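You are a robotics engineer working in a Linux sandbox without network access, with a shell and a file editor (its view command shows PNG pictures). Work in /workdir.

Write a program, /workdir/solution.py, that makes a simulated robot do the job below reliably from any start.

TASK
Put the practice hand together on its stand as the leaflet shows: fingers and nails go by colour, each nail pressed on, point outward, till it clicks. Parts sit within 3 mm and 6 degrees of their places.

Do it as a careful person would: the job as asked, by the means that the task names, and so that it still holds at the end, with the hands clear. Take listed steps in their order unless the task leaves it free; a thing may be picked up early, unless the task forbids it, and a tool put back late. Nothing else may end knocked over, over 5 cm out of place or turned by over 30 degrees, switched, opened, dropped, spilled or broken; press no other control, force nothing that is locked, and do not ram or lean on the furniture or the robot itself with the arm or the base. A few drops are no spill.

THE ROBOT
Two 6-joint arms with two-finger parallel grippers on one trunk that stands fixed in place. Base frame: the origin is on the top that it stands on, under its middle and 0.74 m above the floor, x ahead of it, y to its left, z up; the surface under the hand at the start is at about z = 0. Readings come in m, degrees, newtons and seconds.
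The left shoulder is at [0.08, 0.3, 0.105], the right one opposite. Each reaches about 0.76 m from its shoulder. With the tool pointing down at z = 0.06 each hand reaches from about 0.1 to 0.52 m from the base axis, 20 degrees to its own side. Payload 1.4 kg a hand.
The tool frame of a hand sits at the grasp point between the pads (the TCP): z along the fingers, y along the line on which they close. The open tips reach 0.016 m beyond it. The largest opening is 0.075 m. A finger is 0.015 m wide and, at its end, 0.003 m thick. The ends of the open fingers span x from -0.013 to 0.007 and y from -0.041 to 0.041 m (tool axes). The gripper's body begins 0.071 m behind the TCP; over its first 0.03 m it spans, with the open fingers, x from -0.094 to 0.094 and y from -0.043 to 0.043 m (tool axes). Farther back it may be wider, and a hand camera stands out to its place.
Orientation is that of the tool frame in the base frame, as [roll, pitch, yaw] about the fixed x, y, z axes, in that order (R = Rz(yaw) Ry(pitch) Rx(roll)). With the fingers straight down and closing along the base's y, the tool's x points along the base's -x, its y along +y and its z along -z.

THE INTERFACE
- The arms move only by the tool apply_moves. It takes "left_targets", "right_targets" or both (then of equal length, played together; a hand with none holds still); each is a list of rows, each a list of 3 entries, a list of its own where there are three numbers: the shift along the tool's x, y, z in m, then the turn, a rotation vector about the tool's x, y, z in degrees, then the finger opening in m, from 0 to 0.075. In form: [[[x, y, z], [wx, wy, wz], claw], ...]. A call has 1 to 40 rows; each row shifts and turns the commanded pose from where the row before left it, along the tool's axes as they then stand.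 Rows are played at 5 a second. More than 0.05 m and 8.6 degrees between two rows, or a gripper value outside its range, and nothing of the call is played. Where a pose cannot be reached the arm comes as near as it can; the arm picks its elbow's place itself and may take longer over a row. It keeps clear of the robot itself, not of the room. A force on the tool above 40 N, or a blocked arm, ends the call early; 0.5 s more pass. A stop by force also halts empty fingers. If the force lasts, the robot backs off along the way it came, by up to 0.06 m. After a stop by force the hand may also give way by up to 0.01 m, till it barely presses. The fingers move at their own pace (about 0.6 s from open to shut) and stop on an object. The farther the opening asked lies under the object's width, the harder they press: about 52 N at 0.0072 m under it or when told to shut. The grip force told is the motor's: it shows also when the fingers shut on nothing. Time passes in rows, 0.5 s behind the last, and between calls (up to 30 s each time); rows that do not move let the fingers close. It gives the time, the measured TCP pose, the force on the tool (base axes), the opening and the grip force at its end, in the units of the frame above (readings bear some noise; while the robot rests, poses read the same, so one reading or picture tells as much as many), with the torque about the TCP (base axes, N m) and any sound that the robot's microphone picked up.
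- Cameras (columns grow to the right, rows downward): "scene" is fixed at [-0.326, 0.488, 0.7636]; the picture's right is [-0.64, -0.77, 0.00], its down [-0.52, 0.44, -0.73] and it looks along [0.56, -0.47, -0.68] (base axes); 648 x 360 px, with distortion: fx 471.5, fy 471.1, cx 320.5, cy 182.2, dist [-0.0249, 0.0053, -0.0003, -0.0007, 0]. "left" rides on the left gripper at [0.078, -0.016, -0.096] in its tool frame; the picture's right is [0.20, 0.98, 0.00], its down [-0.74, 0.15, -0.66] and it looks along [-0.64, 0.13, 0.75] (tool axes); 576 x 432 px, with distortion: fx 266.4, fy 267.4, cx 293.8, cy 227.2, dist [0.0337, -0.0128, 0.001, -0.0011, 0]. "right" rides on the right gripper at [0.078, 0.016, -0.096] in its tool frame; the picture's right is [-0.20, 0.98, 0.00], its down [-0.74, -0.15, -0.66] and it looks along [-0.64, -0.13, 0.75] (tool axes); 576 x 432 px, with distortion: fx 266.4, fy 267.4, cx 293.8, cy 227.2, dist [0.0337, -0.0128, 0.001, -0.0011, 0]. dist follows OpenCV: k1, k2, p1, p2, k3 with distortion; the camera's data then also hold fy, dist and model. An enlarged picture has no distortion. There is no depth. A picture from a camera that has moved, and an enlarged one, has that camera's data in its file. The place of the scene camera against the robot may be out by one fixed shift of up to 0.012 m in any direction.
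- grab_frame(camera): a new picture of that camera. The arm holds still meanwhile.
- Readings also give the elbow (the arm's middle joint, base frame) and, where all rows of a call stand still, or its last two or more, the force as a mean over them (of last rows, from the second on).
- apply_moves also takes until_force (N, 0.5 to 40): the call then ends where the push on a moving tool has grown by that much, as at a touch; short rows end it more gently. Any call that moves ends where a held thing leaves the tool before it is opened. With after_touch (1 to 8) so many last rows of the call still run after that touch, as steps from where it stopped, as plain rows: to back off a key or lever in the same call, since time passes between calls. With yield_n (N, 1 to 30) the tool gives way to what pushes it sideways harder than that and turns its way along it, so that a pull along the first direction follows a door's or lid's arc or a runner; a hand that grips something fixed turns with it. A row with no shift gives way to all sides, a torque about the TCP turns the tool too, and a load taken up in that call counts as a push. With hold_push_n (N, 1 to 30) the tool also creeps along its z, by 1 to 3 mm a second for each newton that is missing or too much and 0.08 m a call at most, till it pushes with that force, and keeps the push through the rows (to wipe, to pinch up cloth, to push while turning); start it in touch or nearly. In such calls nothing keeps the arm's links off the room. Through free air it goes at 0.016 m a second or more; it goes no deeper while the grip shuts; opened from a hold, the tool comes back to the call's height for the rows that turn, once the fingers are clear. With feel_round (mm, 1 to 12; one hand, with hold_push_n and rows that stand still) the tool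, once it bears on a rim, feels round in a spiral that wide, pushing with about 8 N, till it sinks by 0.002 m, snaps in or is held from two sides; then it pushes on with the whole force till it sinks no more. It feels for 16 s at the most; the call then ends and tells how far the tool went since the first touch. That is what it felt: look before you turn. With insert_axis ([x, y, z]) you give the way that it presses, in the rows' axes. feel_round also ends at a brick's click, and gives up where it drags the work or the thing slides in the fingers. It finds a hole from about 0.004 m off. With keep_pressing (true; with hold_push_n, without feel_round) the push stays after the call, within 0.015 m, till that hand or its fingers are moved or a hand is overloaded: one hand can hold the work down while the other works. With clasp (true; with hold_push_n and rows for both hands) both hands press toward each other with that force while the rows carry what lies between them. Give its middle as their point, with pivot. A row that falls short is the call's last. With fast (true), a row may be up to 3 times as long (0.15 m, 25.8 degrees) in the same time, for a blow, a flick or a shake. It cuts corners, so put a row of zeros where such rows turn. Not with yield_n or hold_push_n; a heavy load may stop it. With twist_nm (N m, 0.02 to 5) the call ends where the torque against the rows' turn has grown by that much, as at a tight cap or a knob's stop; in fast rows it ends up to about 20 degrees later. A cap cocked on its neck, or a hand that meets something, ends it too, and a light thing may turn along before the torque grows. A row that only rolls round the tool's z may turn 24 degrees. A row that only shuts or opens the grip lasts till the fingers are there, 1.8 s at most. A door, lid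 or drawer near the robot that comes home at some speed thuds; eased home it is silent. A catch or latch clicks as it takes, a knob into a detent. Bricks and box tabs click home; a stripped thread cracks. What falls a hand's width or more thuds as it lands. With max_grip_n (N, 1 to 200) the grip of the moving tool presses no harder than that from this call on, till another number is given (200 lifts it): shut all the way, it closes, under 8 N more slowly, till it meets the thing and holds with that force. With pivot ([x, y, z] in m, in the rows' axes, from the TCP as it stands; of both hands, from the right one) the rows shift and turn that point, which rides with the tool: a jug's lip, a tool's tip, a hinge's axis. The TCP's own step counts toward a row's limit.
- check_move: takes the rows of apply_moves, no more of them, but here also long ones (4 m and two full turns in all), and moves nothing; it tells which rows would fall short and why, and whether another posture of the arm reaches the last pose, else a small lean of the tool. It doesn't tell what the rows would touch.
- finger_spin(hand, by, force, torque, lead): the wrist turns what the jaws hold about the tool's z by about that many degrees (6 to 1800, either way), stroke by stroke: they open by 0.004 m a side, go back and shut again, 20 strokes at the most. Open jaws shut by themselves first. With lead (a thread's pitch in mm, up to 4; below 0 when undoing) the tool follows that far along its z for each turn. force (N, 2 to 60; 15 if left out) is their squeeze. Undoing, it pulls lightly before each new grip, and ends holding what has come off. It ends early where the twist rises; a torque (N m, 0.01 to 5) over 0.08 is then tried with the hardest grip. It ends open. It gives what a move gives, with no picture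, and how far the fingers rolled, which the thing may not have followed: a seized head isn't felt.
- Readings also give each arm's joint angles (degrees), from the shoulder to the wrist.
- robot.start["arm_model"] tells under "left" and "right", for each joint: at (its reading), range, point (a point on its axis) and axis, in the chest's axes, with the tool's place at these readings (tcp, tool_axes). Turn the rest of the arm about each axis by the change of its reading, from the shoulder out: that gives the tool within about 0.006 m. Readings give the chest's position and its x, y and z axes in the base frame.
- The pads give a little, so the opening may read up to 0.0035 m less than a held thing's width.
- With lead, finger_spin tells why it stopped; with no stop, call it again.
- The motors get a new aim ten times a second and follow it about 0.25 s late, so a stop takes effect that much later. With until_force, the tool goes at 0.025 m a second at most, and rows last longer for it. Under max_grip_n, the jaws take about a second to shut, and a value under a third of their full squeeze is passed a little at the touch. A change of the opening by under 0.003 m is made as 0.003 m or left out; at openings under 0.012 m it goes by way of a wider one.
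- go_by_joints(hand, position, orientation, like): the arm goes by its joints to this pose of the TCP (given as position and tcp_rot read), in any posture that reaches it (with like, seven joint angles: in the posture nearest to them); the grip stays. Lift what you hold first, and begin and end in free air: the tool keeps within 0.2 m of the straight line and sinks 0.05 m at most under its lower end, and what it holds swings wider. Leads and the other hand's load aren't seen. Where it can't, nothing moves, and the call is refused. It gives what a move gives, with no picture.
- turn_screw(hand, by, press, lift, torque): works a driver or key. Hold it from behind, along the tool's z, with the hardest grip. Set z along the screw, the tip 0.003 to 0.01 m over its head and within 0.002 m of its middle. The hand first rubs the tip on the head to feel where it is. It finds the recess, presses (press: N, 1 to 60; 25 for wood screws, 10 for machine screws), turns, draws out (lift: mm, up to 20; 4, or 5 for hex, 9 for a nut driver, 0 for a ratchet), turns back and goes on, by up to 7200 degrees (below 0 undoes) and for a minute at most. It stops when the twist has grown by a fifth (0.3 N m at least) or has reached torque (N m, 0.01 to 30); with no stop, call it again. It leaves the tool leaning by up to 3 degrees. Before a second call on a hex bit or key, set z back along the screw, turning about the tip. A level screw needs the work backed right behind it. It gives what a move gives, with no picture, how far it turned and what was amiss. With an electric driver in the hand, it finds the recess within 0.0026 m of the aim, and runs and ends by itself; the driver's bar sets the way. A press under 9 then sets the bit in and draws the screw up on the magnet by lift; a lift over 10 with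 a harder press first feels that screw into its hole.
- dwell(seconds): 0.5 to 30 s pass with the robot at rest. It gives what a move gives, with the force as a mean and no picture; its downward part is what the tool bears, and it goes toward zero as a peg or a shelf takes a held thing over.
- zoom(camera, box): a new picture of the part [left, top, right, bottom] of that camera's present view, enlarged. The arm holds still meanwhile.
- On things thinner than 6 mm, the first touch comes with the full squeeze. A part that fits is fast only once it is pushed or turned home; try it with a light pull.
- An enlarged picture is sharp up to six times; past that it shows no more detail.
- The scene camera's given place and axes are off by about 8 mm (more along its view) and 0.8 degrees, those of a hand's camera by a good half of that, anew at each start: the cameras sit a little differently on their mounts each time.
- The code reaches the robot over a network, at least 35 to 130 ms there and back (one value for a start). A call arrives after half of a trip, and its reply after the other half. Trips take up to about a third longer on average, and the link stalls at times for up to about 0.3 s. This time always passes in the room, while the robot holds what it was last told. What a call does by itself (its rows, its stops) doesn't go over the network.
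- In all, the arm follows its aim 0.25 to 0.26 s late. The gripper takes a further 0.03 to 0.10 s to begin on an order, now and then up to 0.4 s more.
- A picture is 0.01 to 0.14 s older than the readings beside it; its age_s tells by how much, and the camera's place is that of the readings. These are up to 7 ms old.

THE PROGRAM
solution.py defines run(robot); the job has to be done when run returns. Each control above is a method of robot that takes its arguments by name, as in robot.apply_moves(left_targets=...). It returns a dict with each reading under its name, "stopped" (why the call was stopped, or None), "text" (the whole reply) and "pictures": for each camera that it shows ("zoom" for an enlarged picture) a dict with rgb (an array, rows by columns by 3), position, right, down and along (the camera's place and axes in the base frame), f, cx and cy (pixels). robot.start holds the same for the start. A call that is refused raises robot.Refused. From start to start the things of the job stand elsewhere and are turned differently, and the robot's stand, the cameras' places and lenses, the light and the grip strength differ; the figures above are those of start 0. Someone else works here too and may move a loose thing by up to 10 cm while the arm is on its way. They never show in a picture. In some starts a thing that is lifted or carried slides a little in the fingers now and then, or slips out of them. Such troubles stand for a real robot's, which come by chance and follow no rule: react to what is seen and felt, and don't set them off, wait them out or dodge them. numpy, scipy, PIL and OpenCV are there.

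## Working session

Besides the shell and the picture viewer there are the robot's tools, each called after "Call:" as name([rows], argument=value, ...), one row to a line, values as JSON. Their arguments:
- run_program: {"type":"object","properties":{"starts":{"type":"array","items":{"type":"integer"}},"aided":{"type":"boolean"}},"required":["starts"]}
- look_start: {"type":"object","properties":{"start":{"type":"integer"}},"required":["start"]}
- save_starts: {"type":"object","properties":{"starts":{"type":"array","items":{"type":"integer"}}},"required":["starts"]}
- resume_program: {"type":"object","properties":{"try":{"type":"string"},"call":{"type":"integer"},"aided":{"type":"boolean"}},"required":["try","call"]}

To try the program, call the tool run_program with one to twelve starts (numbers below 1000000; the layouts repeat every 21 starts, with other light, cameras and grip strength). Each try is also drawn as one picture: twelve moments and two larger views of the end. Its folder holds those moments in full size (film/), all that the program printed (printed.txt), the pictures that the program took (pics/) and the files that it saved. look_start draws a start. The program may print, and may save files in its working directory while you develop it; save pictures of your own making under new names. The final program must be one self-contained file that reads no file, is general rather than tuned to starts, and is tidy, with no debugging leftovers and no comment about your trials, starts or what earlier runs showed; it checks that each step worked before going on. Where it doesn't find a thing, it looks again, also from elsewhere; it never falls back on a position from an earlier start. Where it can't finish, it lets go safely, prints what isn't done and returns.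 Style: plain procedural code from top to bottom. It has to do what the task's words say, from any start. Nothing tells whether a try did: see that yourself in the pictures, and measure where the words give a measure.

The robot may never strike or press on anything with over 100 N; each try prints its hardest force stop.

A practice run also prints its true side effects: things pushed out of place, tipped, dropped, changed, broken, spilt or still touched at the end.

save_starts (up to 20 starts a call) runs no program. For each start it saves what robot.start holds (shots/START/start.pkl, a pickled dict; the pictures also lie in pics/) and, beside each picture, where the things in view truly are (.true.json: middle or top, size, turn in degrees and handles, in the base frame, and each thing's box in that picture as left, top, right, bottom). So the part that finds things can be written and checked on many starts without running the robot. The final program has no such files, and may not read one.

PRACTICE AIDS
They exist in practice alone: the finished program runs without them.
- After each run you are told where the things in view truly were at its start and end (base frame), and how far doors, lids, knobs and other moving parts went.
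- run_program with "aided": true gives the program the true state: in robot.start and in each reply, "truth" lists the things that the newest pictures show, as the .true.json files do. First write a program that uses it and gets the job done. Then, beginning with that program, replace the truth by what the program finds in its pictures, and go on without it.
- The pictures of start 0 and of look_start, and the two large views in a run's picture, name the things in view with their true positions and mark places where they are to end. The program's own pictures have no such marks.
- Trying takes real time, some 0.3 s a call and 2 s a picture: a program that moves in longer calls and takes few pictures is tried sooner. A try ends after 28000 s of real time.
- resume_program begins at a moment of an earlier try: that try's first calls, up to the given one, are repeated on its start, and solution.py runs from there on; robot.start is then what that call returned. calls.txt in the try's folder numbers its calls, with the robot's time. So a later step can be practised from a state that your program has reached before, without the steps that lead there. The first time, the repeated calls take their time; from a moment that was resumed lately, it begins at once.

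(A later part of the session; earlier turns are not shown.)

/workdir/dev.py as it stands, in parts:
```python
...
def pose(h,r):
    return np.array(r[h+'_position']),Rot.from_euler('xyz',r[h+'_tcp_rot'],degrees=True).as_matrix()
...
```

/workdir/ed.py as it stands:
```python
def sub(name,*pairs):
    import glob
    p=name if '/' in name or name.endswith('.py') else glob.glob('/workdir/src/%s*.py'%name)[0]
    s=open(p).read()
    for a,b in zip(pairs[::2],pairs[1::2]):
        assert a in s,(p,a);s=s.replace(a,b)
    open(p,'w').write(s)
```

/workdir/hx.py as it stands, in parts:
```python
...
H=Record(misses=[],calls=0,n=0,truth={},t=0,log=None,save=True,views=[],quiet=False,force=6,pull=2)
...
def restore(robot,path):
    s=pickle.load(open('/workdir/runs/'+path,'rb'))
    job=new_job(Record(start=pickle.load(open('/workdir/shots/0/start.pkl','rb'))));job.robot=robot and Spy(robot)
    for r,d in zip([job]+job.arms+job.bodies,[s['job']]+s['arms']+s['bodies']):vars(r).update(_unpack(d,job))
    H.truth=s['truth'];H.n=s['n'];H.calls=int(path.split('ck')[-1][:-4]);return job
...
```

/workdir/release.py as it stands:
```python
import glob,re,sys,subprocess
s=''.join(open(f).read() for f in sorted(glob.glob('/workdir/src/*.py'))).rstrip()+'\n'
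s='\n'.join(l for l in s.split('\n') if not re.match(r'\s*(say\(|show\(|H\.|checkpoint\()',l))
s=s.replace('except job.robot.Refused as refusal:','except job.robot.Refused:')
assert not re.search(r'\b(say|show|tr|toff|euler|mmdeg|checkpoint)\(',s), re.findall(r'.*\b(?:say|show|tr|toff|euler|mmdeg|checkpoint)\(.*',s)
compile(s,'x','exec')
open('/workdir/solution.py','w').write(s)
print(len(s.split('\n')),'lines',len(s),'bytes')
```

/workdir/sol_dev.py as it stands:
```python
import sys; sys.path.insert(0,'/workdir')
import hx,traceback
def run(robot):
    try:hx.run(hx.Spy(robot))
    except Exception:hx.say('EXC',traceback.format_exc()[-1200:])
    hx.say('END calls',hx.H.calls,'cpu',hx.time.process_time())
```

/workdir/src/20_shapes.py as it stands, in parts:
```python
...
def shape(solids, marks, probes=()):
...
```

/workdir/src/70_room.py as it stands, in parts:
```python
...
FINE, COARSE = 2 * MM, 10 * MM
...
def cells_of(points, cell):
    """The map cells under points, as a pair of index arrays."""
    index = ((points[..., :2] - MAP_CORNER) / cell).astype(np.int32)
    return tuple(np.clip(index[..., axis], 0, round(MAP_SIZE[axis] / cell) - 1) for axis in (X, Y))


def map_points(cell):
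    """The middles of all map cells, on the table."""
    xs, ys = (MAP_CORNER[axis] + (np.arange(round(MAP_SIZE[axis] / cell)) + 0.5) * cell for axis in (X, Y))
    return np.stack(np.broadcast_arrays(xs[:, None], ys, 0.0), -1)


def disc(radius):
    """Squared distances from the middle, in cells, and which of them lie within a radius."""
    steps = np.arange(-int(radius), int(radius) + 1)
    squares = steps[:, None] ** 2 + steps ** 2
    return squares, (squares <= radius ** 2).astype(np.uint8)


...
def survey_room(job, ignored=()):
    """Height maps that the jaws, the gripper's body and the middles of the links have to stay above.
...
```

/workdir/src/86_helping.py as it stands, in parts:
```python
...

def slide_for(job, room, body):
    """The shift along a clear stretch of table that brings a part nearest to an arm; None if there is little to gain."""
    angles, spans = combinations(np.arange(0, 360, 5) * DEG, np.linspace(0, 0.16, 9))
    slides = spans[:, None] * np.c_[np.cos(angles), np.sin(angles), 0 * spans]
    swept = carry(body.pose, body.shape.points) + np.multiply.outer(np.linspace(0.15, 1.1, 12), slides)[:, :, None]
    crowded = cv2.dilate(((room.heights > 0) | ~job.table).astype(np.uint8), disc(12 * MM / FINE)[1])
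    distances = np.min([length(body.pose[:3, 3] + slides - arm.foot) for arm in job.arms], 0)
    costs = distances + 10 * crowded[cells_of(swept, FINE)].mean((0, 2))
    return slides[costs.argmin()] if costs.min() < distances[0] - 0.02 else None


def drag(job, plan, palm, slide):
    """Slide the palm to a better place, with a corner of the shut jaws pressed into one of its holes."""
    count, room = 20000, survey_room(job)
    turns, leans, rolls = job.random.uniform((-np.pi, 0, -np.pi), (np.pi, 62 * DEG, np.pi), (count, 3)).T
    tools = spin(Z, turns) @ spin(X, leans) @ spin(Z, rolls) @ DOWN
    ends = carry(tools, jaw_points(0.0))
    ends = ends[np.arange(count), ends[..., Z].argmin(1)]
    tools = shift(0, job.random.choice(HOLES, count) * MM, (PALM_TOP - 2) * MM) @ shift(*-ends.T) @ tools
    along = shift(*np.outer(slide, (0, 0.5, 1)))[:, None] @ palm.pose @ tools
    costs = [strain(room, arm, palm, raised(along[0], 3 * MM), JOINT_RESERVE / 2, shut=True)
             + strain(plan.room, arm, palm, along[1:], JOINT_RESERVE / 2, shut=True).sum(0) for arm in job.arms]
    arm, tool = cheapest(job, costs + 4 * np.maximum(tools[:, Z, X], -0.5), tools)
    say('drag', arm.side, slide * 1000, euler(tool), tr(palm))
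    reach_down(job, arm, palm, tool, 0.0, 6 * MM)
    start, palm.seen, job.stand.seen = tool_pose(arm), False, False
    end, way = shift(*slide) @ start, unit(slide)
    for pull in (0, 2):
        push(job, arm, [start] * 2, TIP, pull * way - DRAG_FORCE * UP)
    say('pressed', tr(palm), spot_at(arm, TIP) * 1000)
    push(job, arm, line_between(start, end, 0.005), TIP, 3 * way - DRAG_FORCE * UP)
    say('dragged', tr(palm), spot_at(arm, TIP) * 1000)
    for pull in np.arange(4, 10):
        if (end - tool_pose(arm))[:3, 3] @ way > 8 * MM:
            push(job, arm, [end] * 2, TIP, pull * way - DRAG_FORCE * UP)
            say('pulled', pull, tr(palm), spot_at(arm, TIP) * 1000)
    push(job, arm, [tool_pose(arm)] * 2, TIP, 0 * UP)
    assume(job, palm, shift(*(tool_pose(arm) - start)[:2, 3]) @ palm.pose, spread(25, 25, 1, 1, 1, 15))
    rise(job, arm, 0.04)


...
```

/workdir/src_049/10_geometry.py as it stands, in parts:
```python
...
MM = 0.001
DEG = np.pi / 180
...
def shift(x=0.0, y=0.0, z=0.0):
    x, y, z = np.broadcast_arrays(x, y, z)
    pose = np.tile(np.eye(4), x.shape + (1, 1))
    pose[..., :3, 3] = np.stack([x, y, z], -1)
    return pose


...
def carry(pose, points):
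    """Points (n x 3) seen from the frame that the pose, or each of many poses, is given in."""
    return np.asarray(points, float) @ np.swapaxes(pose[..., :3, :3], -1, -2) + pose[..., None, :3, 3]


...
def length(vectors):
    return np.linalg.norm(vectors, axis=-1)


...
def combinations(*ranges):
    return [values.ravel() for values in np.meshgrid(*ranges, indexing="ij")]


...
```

```bash
cd /workdir && grep -n "^import\|^from" src/10_geometry.py && python3 - <<'E'
from ed import sub
s=open('/workdir/src/86_helping.py').read()
old=s[s.index('def slide_for'):s.index('def drag')]
sub('86',old,'''def slide_for(job, room, body):
    """The shift along a clear stretch of table that best begins a part's way to an arm; None if there is little to gain."""
    crowded = cv2.dilate(((room.heights > 0) | ~job.table).astype(np.uint8), disc(12 * MM / FINE)[1])
    crowded |= cv2.distanceTransform((room.heights < 0.04).astype(np.uint8), cv2.DIST_L2, 5) * FINE < 0.03
    places, place = map_points(COARSE), body.pose[:3, 3]
    tolls = crowded[cells_of(places[:, :, None] + carry(body.pose, body.shape.points) - place, FINE)].mean(-1)
    to_go = np.maximum(np.min([length(places - arm.foot) for arm in job.arms], 0), 0.5) + 2 * tolls
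    for _ in range(50):
        to_go = np.minimum(to_go, -grey_dilation(-to_go, structure=-0.2 * COARSE * np.sqrt(disc(1)[0])) + 0.1 * tolls)
    angles, spans = combinations(np.arange(0, 360, 5) * DEG, np.linspace(0, 0.16, 9))
    slides = spans[:, None] * np.c_[np.cos(angles), np.sin(angles), 0 * spans]
    swept = cells_of(place + np.multiply.outer(np.linspace(0.1, 1.1, 12), slides), COARSE)
    costs = to_go[cells_of(place + slides, COARSE)] + spans * (0.1 + 20 * tolls[swept].mean(0))
    H.map = Record(crowded=crowded, to_go=to_go, gain=costs[0] - costs.min())
    return slides[costs.argmin()] if costs.min() < costs[0] - 0.004 else None


''')
E
cat > p9.py <<'E'
from hx import *
import hx
H.log=open('/dev/null','w');P=hx._print
ims=[]
for ck in sys.argv[1:]:
    job=restore(None,ck);body=job.palm
    room=survey_room(job,[body])
    for k in range(4):
        t=time.time();s=slide_for(job,room,body)
        P(ck,body.pose[:2,3]*1000,'r %.0f'%(1000*min(length(body.pose[:3,3]-a.foot) for a in job.arms)),s if s is None else s*1000,'gain %.3f  %.1fs'%(H.map.gain,time.time()-t))
        if k==0:
            im=cv2.applyColorMap(np.clip((cv2.resize(H.map.to_go,None,fx=5,fy=5,interpolation=0)-.5)*1200,0,255).astype(np.uint8),cv2.COLORMAP_VIRIDIS)
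            im[H.map.crowded>0]//=2;im[room.heights>0]=(200,200,200)
        im[cells_of(carry(body.pose,body.shape.points),FINE)]=(0,0,255)
        if s is None:break
        body.pose=shift(*s)@body.pose
    ims.append(im[::-1,::-1][30:480,150:750])
while len(ims)%3:ims.append(0*ims[0])
cv2.imwrite('v/a.png',np.vstack([np.hstack(ims[i:i+3]) for i in range(0,len(ims),3)]))
E
ls -d runs/04[3-9]_* | tr '\n' ' '; for d in 049_start490 049_start476 049_start478; do ls runs/$d/*.pkl | sort -V | head -2; done
```

```text
6:from types import SimpleNamespace as Record
8:import cv2
9:import numpy as np
10:from scipy.interpolate import PchipInterpolator
11:from scipy.linalg import block_diag
12:from scipy.ndimage import grey_dilation
13:from scipy.spatial import ConvexHull
14:from scipy.spatial.transform import Rotation
runs/043_start462 runs/043_start463 runs/043_start464 runs/043_start465 runs/043_start466 runs/043_start467 runs/043_start468 runs/043_start469 runs/043_start470 runs/043_start471 runs/043_start472 runs/043_start473 runs/044_start464 runs/045_start463 runs/046_start483 runs/046_start486 runs/046_start491 runs/046_start492 runs/046_start493 runs/046_start496 runs/046_start501 runs/046_start502 runs/047_start490 runs/047_start498 runs/047_start499 runs/048_start498 runs/048_start499 runs/048_start511 runs/049_start474 runs/049_start475 runs/049_start476 runs/049_start478 runs/049_start479 runs/049_start480 runs/049_start481 runs/049_start482 runs/049_start490 runs/049_start492 runs/049_start494 runs/049_start490/ck89.pkl
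runs/049_start490/ck437.pkl
runs/049_start476/ck82.pkl
runs/049_start476/ck199.pklls: cannot access 'runs/049_start478/*.pkl': No such file or directory
```

```bash
cd /workdir && for d in 043_start463 043_start464 043_start466 043_start468 043_start469 048_start498 048_start499; do ls runs/$d/*.pkl 2>/dev/null| sort -V | head -1; done | sed 's#runs/##' > v/cks.txt; cat v/cks.txt; python3 p9.py 049_start490/ck89.pkl 049_start490/ck437.pkl 049_start476/ck82.pkl $(cat v/cks.txt | head -6)
```

```text
043_start463/ck61.pkl
043_start464/ck86.pkl
043_start466/ck61.pkl
043_start468/ck60.pkl
043_start469/ck83.pkl
048_start498/ck61.pkl
048_start499/ck58.pkl
049_start490/ck89.pkl [713.2 -34.9] r 705 [-67.6 145.    0. ] gain 0.019  0.1s
049_start490/ck89.pkl [645.6 110.1] r 616 [-99.  99.   0.] gain 0.011  0.1s
049_start490/ck89.pkl [546.6 209.1] r 495 None gain 0.000  0.1s
049_start490/ck437.pkl [ 705.7 -114. ] r 672 [  0. 160.   0.] gain 0.016  0.1s
049_start490/ck437.pkl [705.7  46. ] r 694 [  0. 100.   0.] gain 0.010  0.1s
049_start490/ck437.pkl [705.7 146. ] r 664 [-69.3  40.    0. ] gain 0.007  0.1s
049_start490/ck437.pkl [636.4 186. ] r 588 [-77.3  20.7   0. ] gain 0.008  0.1s
049_start476/ck82.pkl [746.9  83.8] r 720 [-138.6   80.     0. ] gain 0.019  0.1s
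049_start476/ck82.pkl [608.3 163.8] r 565 [-61.3  51.4   0. ] gain 0.007  0.1s
049_start476/ck82.pkl [547.  215.2] r 494 None gain 0.000  0.1s
043_start463/ck61.pkl [720.4  88.5] r 693 [-122.6  102.8    0. ] gain 0.018  0.1s
043_start463/ck61.pkl [597.8 191.4] r 549 None gain 0.004  0.1s
043_start464/ck86.pkl [ 745.5 -126.6] r 707 [-27.8 157.6   0. ] gain 0.018  0.1s
043_start464/ck86.pkl [717.7  31. ] r 711 [-80.  138.6   0. ] gain 0.015  0.1s
043_start464/ck86.pkl [637.7 169.5] r 592 [-90.6  42.3   0. ] gain 0.010  0.1s
043_start464/ck86.pkl [547.  211.8] r 495 None gain 0.000  0.1s
043_start466/ck61.pkl [750.2  94.7] r 720 [-122.6  102.8    0. ] gain 0.018  0.1s
043_start466/ck61.pkl [627.7 197.5] r 577 [-61.3  51.4   0. ] gain 0.007  0.1s
043_start466/ck61.pkl [566.4 248.9] r 509 None gain 0.000  0.1s
043_start468/ck60.pkl [739.4   5.5] r 741 [-102.8  122.6    0. ] gain 0.016  0.1s
043_start468/ck60.pkl [636.6 128.1] r 602 [-96.6  25.9   0. ] gain 0.012  0.1s
043_start468/ck60.pkl [540. 154.] r 502 None gain 0.000  0.1s
043_start469/ck83.pkl [713.5 -32.1] r 706 [-67.6 145.    0. ] gain 0.019  0.1s
043_start469/ck83.pkl [645.8 112.9] r 615 [-91.9  77.1   0. ] gain 0.011  0.1s
043_start469/ck83.pkl [553.9 190.1] r 506 None gain 0.000  0.1s
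048_start498/ck61.pkl [747.7  46.9] r 733 [-113.1  113.1    0. ] gain 0.016  0.1s
048_start498/ck61.pkl [634.5 160. ] r 591 [-86.6  50.    0. ] gain 0.010  0.1s
048_start498/ck61.pkl [547.9 210. ] r 496 None gain 0.000  0.1s
```

View /workdir/v/a.png

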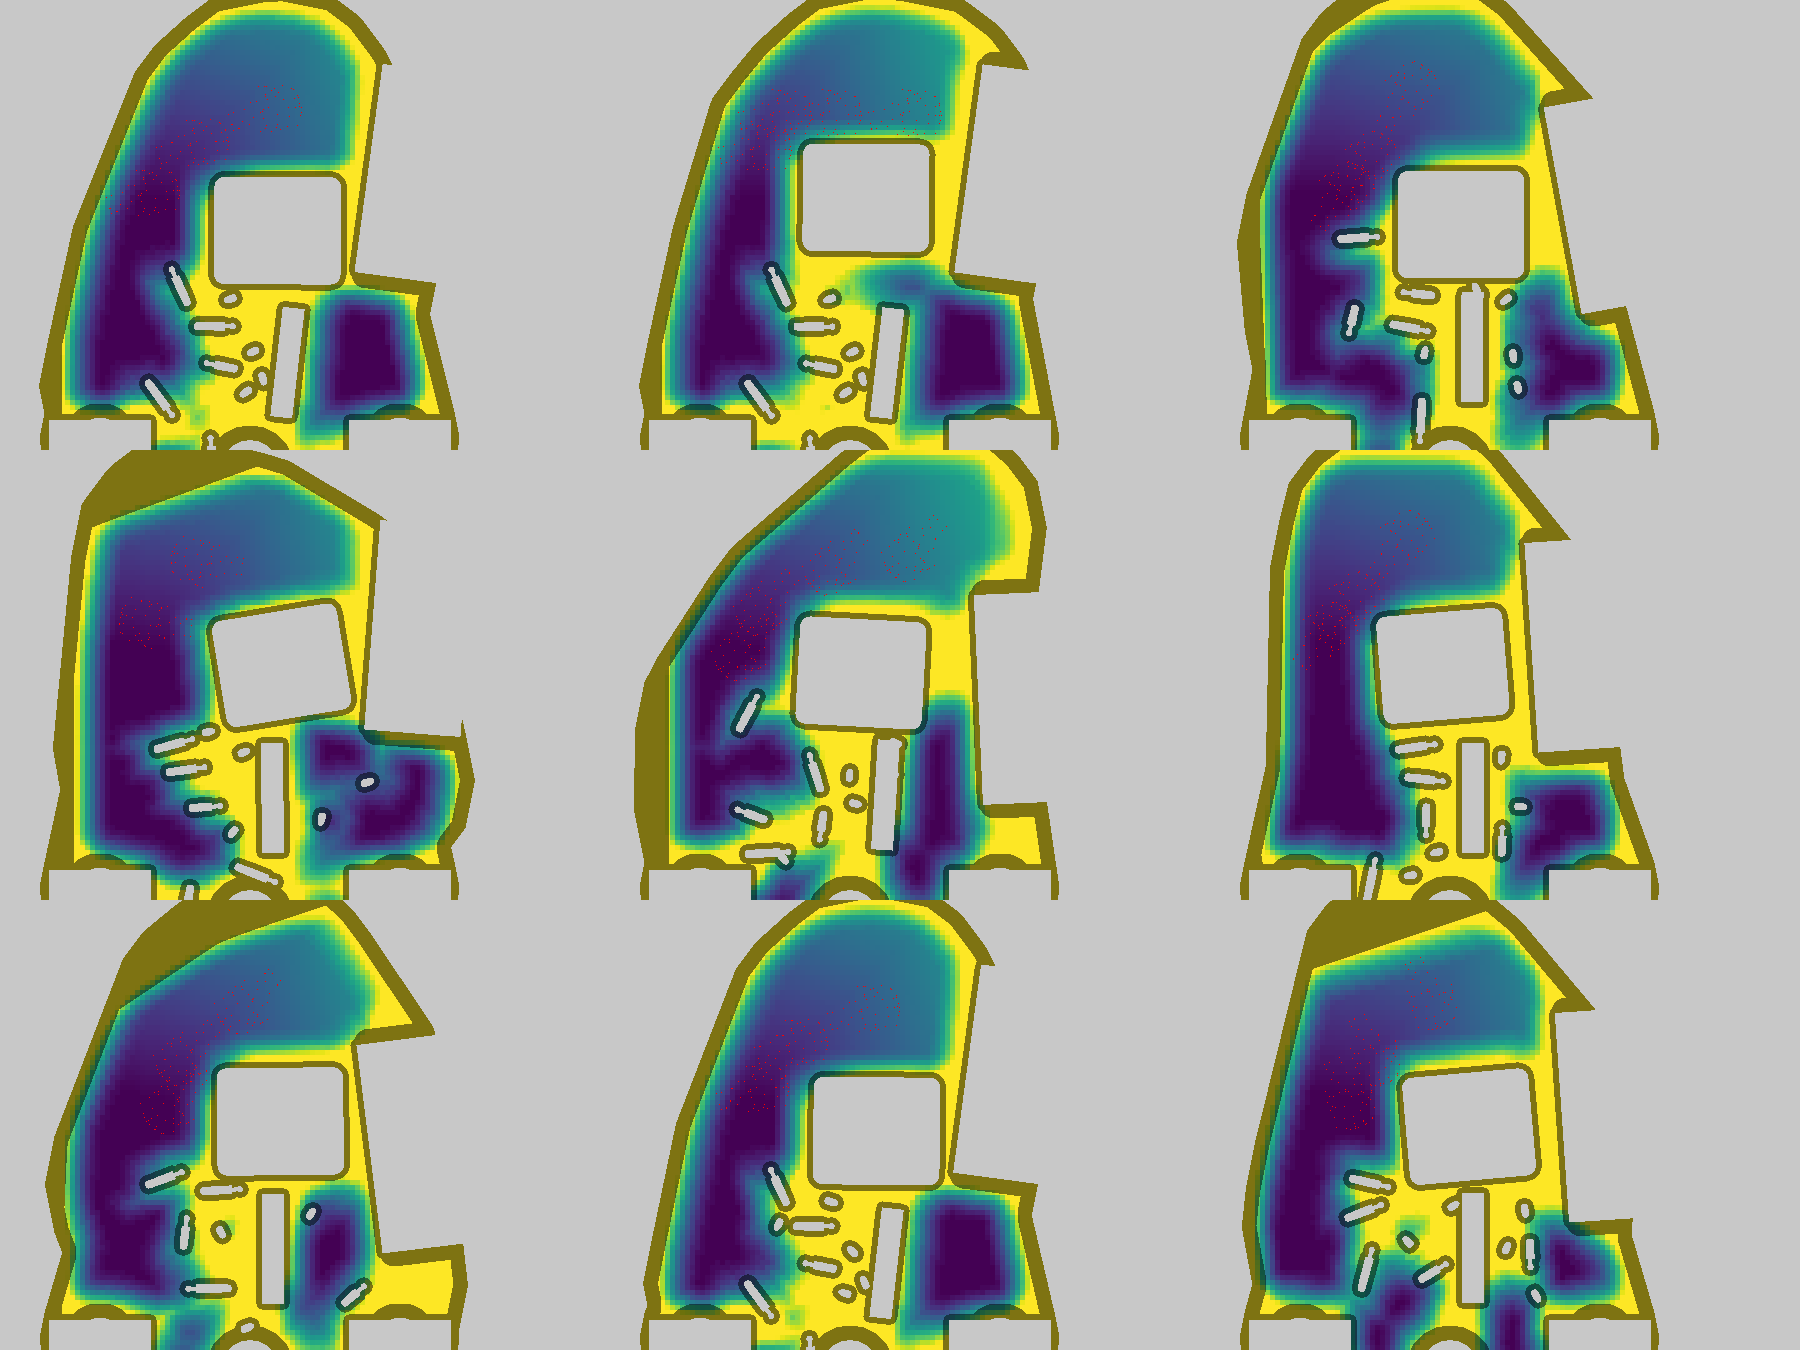

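```bash
cd /workdir && for d in 043_start464 044_start464 043_start469 047_start490 047_start498 047_start499 048_start498 048_start499 048_start511 049_start476 043_start466 043_start468 045_start463; do echo == $d; grep "advance palm\|pinch \|drag \|dragged\|SETBACK\|DONE palm" runs/$d/log.txt | awk '/DONE palm/{print;exit}{print}' | sed 's/advance palm.*T \[/adv T [/' | cut -c1-110 | head -14; done
```

```text
== 043_start464
[164] adv T [ 744. -133.   11.] yaw 49 tilt 0
[164] pinch right merit 0.9 opening 12 [-59.3   6.4  22.9 -36.6   0.9 132.9] [[-54.3   2.8  15.6]]
[202] adv T [298. 146.  11.] yaw 119 tilt 0
[235] adv T [321. 172.  11.] yaw 30 tilt 0
[283] adv T [493. -64.  23.] yaw -3 tilt 0
[283] DONE palm TRUE off [-0.  -0.1  0.  -0. ] tilt 0
== 044_start464
== 043_start469
[181] adv T [720. -30.  11.] yaw -162 tilt 0
[181] pinch right merit 0.0 opening 12 [  46.4   51.1   19.3   66.6   26.6 -148.5] [[40.9 47.  12.6]]
[196] SETBACK the jaws stand on the palm
[198] adv T [720. -30.  11.] yaw -162 tilt 0
[198] pinch right merit -0.1 opening 12 [  46.5   49.3   21.7 -111.5  -29.9  148.6] [[41.  47.2 14.2]]
[221] SETBACK the jaws stand on the palm
[223] adv T [720. -30.  11.] yaw -162 tilt 0
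[223] pinch right merit 0.0 opening 12 [  46.5   51.2   19.3   66.6   27.1 -147.9] [[41.  47.1 12.7]]
[245] SETBACK the jaws stand on the palm
[247] adv T [720. -29.  11.] yaw -162 tilt 0
[247] pinch right merit 0.0 opening 12 [  46.5   51.1   21.3   66.    27.  -147.5] [[40.9 47.  14.7]]
[260] SETBACK the jaws stand on the palm
[262] adv T [720. -29.  11.] yaw -162 tilt 0
[262] pinch right merit 0.0 opening 11 [  46.5   51.5   22.1   65.9   26.2 -146.4] [[41.  47.2 15.6]]
== 047_start490
[158] drag right [ -90.  -107.2    0. ] [ 11.6 -16.7  31.6  91.5  50.9 162.2] T [720. -30.  11.] yaw -162 tilt
[165] SETBACK the palm is not where it was
[176] drag left [-80.  138.6   0. ] [   5.4  -29.1   32.  -117.6  -44.3  177.1] T [689.  18.  11.] yaw -166 ti
[213] dragged T [688.  20.  11.] yaw -165 tilt 0 [595.5 165.    0.6]
[230] drag left [-80.  138.6   0. ] [  10.1  -19.4   32.1 -119.2  -43.  -178.6] T [688.  20.  11.] yaw -165 ti
[261] dragged T [636. 114.  10.] yaw -167 tilt 0 [601.  152.9  19. ]
== 047_start498
[144] drag left [-113.1  113.1    0. ] [   3.2   30.6   30.5  -25.6  -54.  -169.4] T [753.  42.  11.] yaw 115 
[174] dragged T [726.  58.  11.] yaw 108 tilt 0 [605.  141.7   1.2]
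[187] drag left [-113.1  113.1    0. ] [   3.2   27.9   32.6  -17.1  -42.9 -160.5] T [726.  58.  11.] yaw 108 
[215] dragged T [670. 104.  11.] yaw 96 tilt 0 [583.3 161.8   2.7]
[251] drag left [-102.8  122.6    0. ] [  -2.4   24.7   34.4   -4.3  -27.6 -172.2] T [670. 104.  11.] yaw 96 t
[280] dragged T [599. 170.  10.] yaw 76 tilt 0 [543.9 214.5  16.2]
== 047_start499
[102] SETBACK neither arm can reach
[106] drag right [-107.2  -90.     0. ] [ -2.2 -32.2  30.1 -12.1  58.1 157.2] T [749. -74.  11.] yaw -65 tilt 
[123] dragged T [ 708. -102.   11.] yaw -66 tilt 0 [ 629.8 -175.8   -0.6]
[128] drag right [-70.7 -70.7   0. ] [ -5.  -30.5  31.  -21.5  53.9 153.6] T [ 708. -102.   11.] yaw -66 tilt 
[145] dragged T [ 680. -122.   10.] yaw -66 tilt 0 [ 626.  -181.1   14.5]
== 048_start498
[103] drag left [-113.1  113.1    0. ] [  4.7  30.4  31.3 175.9  51.5 141.9] T [753.  42.  11.] yaw 115 tilt 0
[139] dragged T [658.  98.  10.] yaw 99 tilt 0 [610.1 122.6  16.4]
[145] drag left [-27.8 157.6   0. ] [  -4.7   27.6   33.4 -128.7   40.1  142.9] T [658.  98.  11.] yaw 99 tilt
[166] dragged T [643. 156.  11.] yaw 90 tilt 0 [622.4 170.9  15.7]
[175] drag left [-154.5   41.4    0. ] [   1.8  -12.1   34.8 -176.    31.3  147.5] T [642. 159.  11.] yaw 90 t
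[206] dragged T [518. 190.  11.] yaw 104 tilt 0 [520.8 199.6  19.3]
== 048_start499
[96] drag right [-107.2  -90.     0. ] [ -2.1 -32.   30.4  -3.4  56.6 150.7] T [749. -74.  11.] yaw -65 tilt 0
[116] dragged T [ 671. -117.   10.] yaw -65 tilt 0 [ 631.4 -153.1   14.8]
== 048_start511
[161] drag right [-80.  138.6   0. ] [  10.2   21.4   32.8 -101.8  -42.6  140.3] T [720. -30.  11.] yaw -162 t
[173] SETBACK the palm is not where it was
[181] drag right [-77.1 -91.9   0. ] [  8.7  21.5  33.8 128.3  37.4 143.1] T [720. -30.  11.] yaw -162 tilt 0
[187] SETBACK the palm is not where it was
[194] drag right [ -80.3 -114.7    0. ] [ 10.8 -17.2  32.4  98.   47.2 156.5] T [720. -30.  11.] yaw -162 tilt
[220] dragged T [663. -88.  10.] yaw -137 tilt 0 [ 641.1 -111.6    8.3]
== 049_start476
[151] adv T [749.  90.  11.] yaw -125 tilt 0
[151] pinch left merit 2.0 opening 58 [  0.1 -78.5  22.1  90.5   0.2 130.9] [[ -0.  -72.   15.1]]
[180] adv T [551. 243.  11.] yaw -123 tilt 0
[202] adv T [538. 198.  11.] yaw -163 tilt 0
[236] adv T [204. 157.  11.] yaw 50 tilt 0
[293] adv T [493. -67.  23.] yaw -1 tilt 0
[293] DONE palm TRUE off [-0.3 -0.2  0.  -1. ] tilt 0
== 043_start466
[124] adv T [752. 102.  11.] yaw -128 tilt 0
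[124] pinch left merit 2.0 opening 57 [  0.3 -76.6  22.3  91.5   0.9 131.2] [[ -0.  -70.1  15.2]]
[157] adv T [555. 219.  11.] yaw -90 tilt 0
[182] adv T [311. 171.  11.] yaw -93 tilt 0
[247] adv T [515. -29.  23.] yaw 4 tilt 0
[247] DONE palm TRUE off [-0.4 -1.3  0.  -0. ] tilt 0
== 043_start468
[122] adv T [736.  -2.  11.] yaw 46 tilt 0
[122] pinch left merit 0.0 opening 13 [-44.6  62.5  23.5 -92.7  28.1 136.8] [[-41.3  56.7  16.7]]
[171] adv T [509. 192.  11.] yaw 56 tilt 0
[201] adv T [ 199. -139.   11.] yaw 82 tilt 0
[258] adv T [ 499. -104.   23.] yaw 0 tilt 0
[258] DONE palm TRUE off [-1.  -0.2  0.  -1. ] tilt 0
== 045_start463grep: runs/044_start464/log.txt: No such file or directory
grep: runs/045_start463/log.txt: No such file or directory
```

```bash
cd /workdir && python3 - <<'E'
from ed import sub
sub('86','''    to_go = np.maximum(np.min([length(places - arm.foot) for arm in job.arms], 0), 0.5) + 2 * tolls
''','''    distances = np.min([length(places - arm.foot) for arm in job.arms], 0)
    near = 0.635 - 0.01 * sum(len(arm.failures) for arm in job.arms)
    to_go = 0.3 * np.maximum(distances, 0.5) + 1.5 * np.maximum(distances - near, 0) + 2 * tolls
''')
E
sed -i 's/-.5)\*1200/-.15)*1500/' p9.py; python3 p9.py 049_start490/ck89.pkl 049_start490/ck437.pkl 049_start476/ck82.pkl $(cat v/cks.txt | tail -6)
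```

```text
049_start490/ck89.pkl [713.2 -34.9] r 705 [-67.6 145.    0. ] gain 0.014  0.1s
049_start490/ck89.pkl [645.6 110.1] r 616 [-99.  99.   0.] gain 0.011  0.1s
049_start490/ck89.pkl [546.6 209.1] r 495 None gain 0.000  0.1s
049_start490/ck437.pkl [ 705.7 -114. ] r 672 [  0. 160.   0.] gain 0.016  0.1s
049_start490/ck437.pkl [705.7  46. ] r 694 [  0. 100.   0.] gain 0.010  0.1s
049_start490/ck437.pkl [705.7 146. ] r 664 [-69.3  40.    0. ] gain 0.007  0.1s
049_start490/ck437.pkl [636.4 186. ] r 588 [-77.3  20.7   0. ] gain 0.009  0.1s
049_start476/ck82.pkl [746.9  83.8] r 720 [-138.6   80.     0. ] gain 0.019  0.1s
049_start476/ck82.pkl [608.3 163.8] r 565 [-49.1  34.4   0. ] gain 0.006  0.1s
049_start476/ck82.pkl [559.1 198.2] r 509 None gain 0.000  0.1s
043_start464/ck86.pkl [ 745.5 -126.6] r 707 [-65.5 -45.9   0. ] gain 0.010  0.1s
043_start464/ck86.pkl [ 679.9 -172.5] r 633 None gain 0.001  0.1s
043_start466/ck61.pkl [750.2  94.7] r 720 [-122.6  102.8    0. ] gain 0.018  0.1s
043_start466/ck61.pkl [627.7 197.5] r 577 [-61.3  51.4   0. ] gain 0.007  0.1s
043_start466/ck61.pkl [566.4 248.9] r 509 None gain 0.000  0.1s
043_start468/ck60.pkl [739.4   5.5] r 741 [-102.8  122.6    0. ] gain 0.016  0.1s
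043_start468/ck60.pkl [636.6 128.1] r 602 [-96.6  25.9   0. ] gain 0.012  0.1s
043_start468/ck60.pkl [540. 154.] r 502 None gain 0.000  0.1s
043_start469/ck83.pkl [713.5 -32.1] r 706 [-67.6 145.    0. ] gain 0.014  0.1s
043_start469/ck83.pkl [645.8 112.9] r 615 [-91.9  77.1   0. ] gain 0.011  0.1s
043_start469/ck83.pkl [553.9 190.1] r 506 None gain 0.000  0.1s
048_start498/ck61.pkl [747.7  46.9] r 733 [-113.1  113.1    0. ] gain 0.016  0.1s
048_start498/ck61.pkl [634.5 160. ] r 591 [-86.6  50.    0. ] gain 0.009  0.1s
048_start498/ck61.pkl [547.9 210. ] r 496 None gain 0.000  0.1s
048_start499/ck58.pkl [758.9 -77.6] r 733 [-99. -99.   0.] gain 0.014  0.1s
048_start499/ck58.pkl [ 659.9 -176.6] r 612 None gain 0.001  0.1s
```

```bash
cd /workdir && python3 release.py && cp solution.py release_2.py && cp sol_dev.py solution.py && rm -rf src_052 && cp -r src src_052
```

```text
2571 lines 127720 bytes
```

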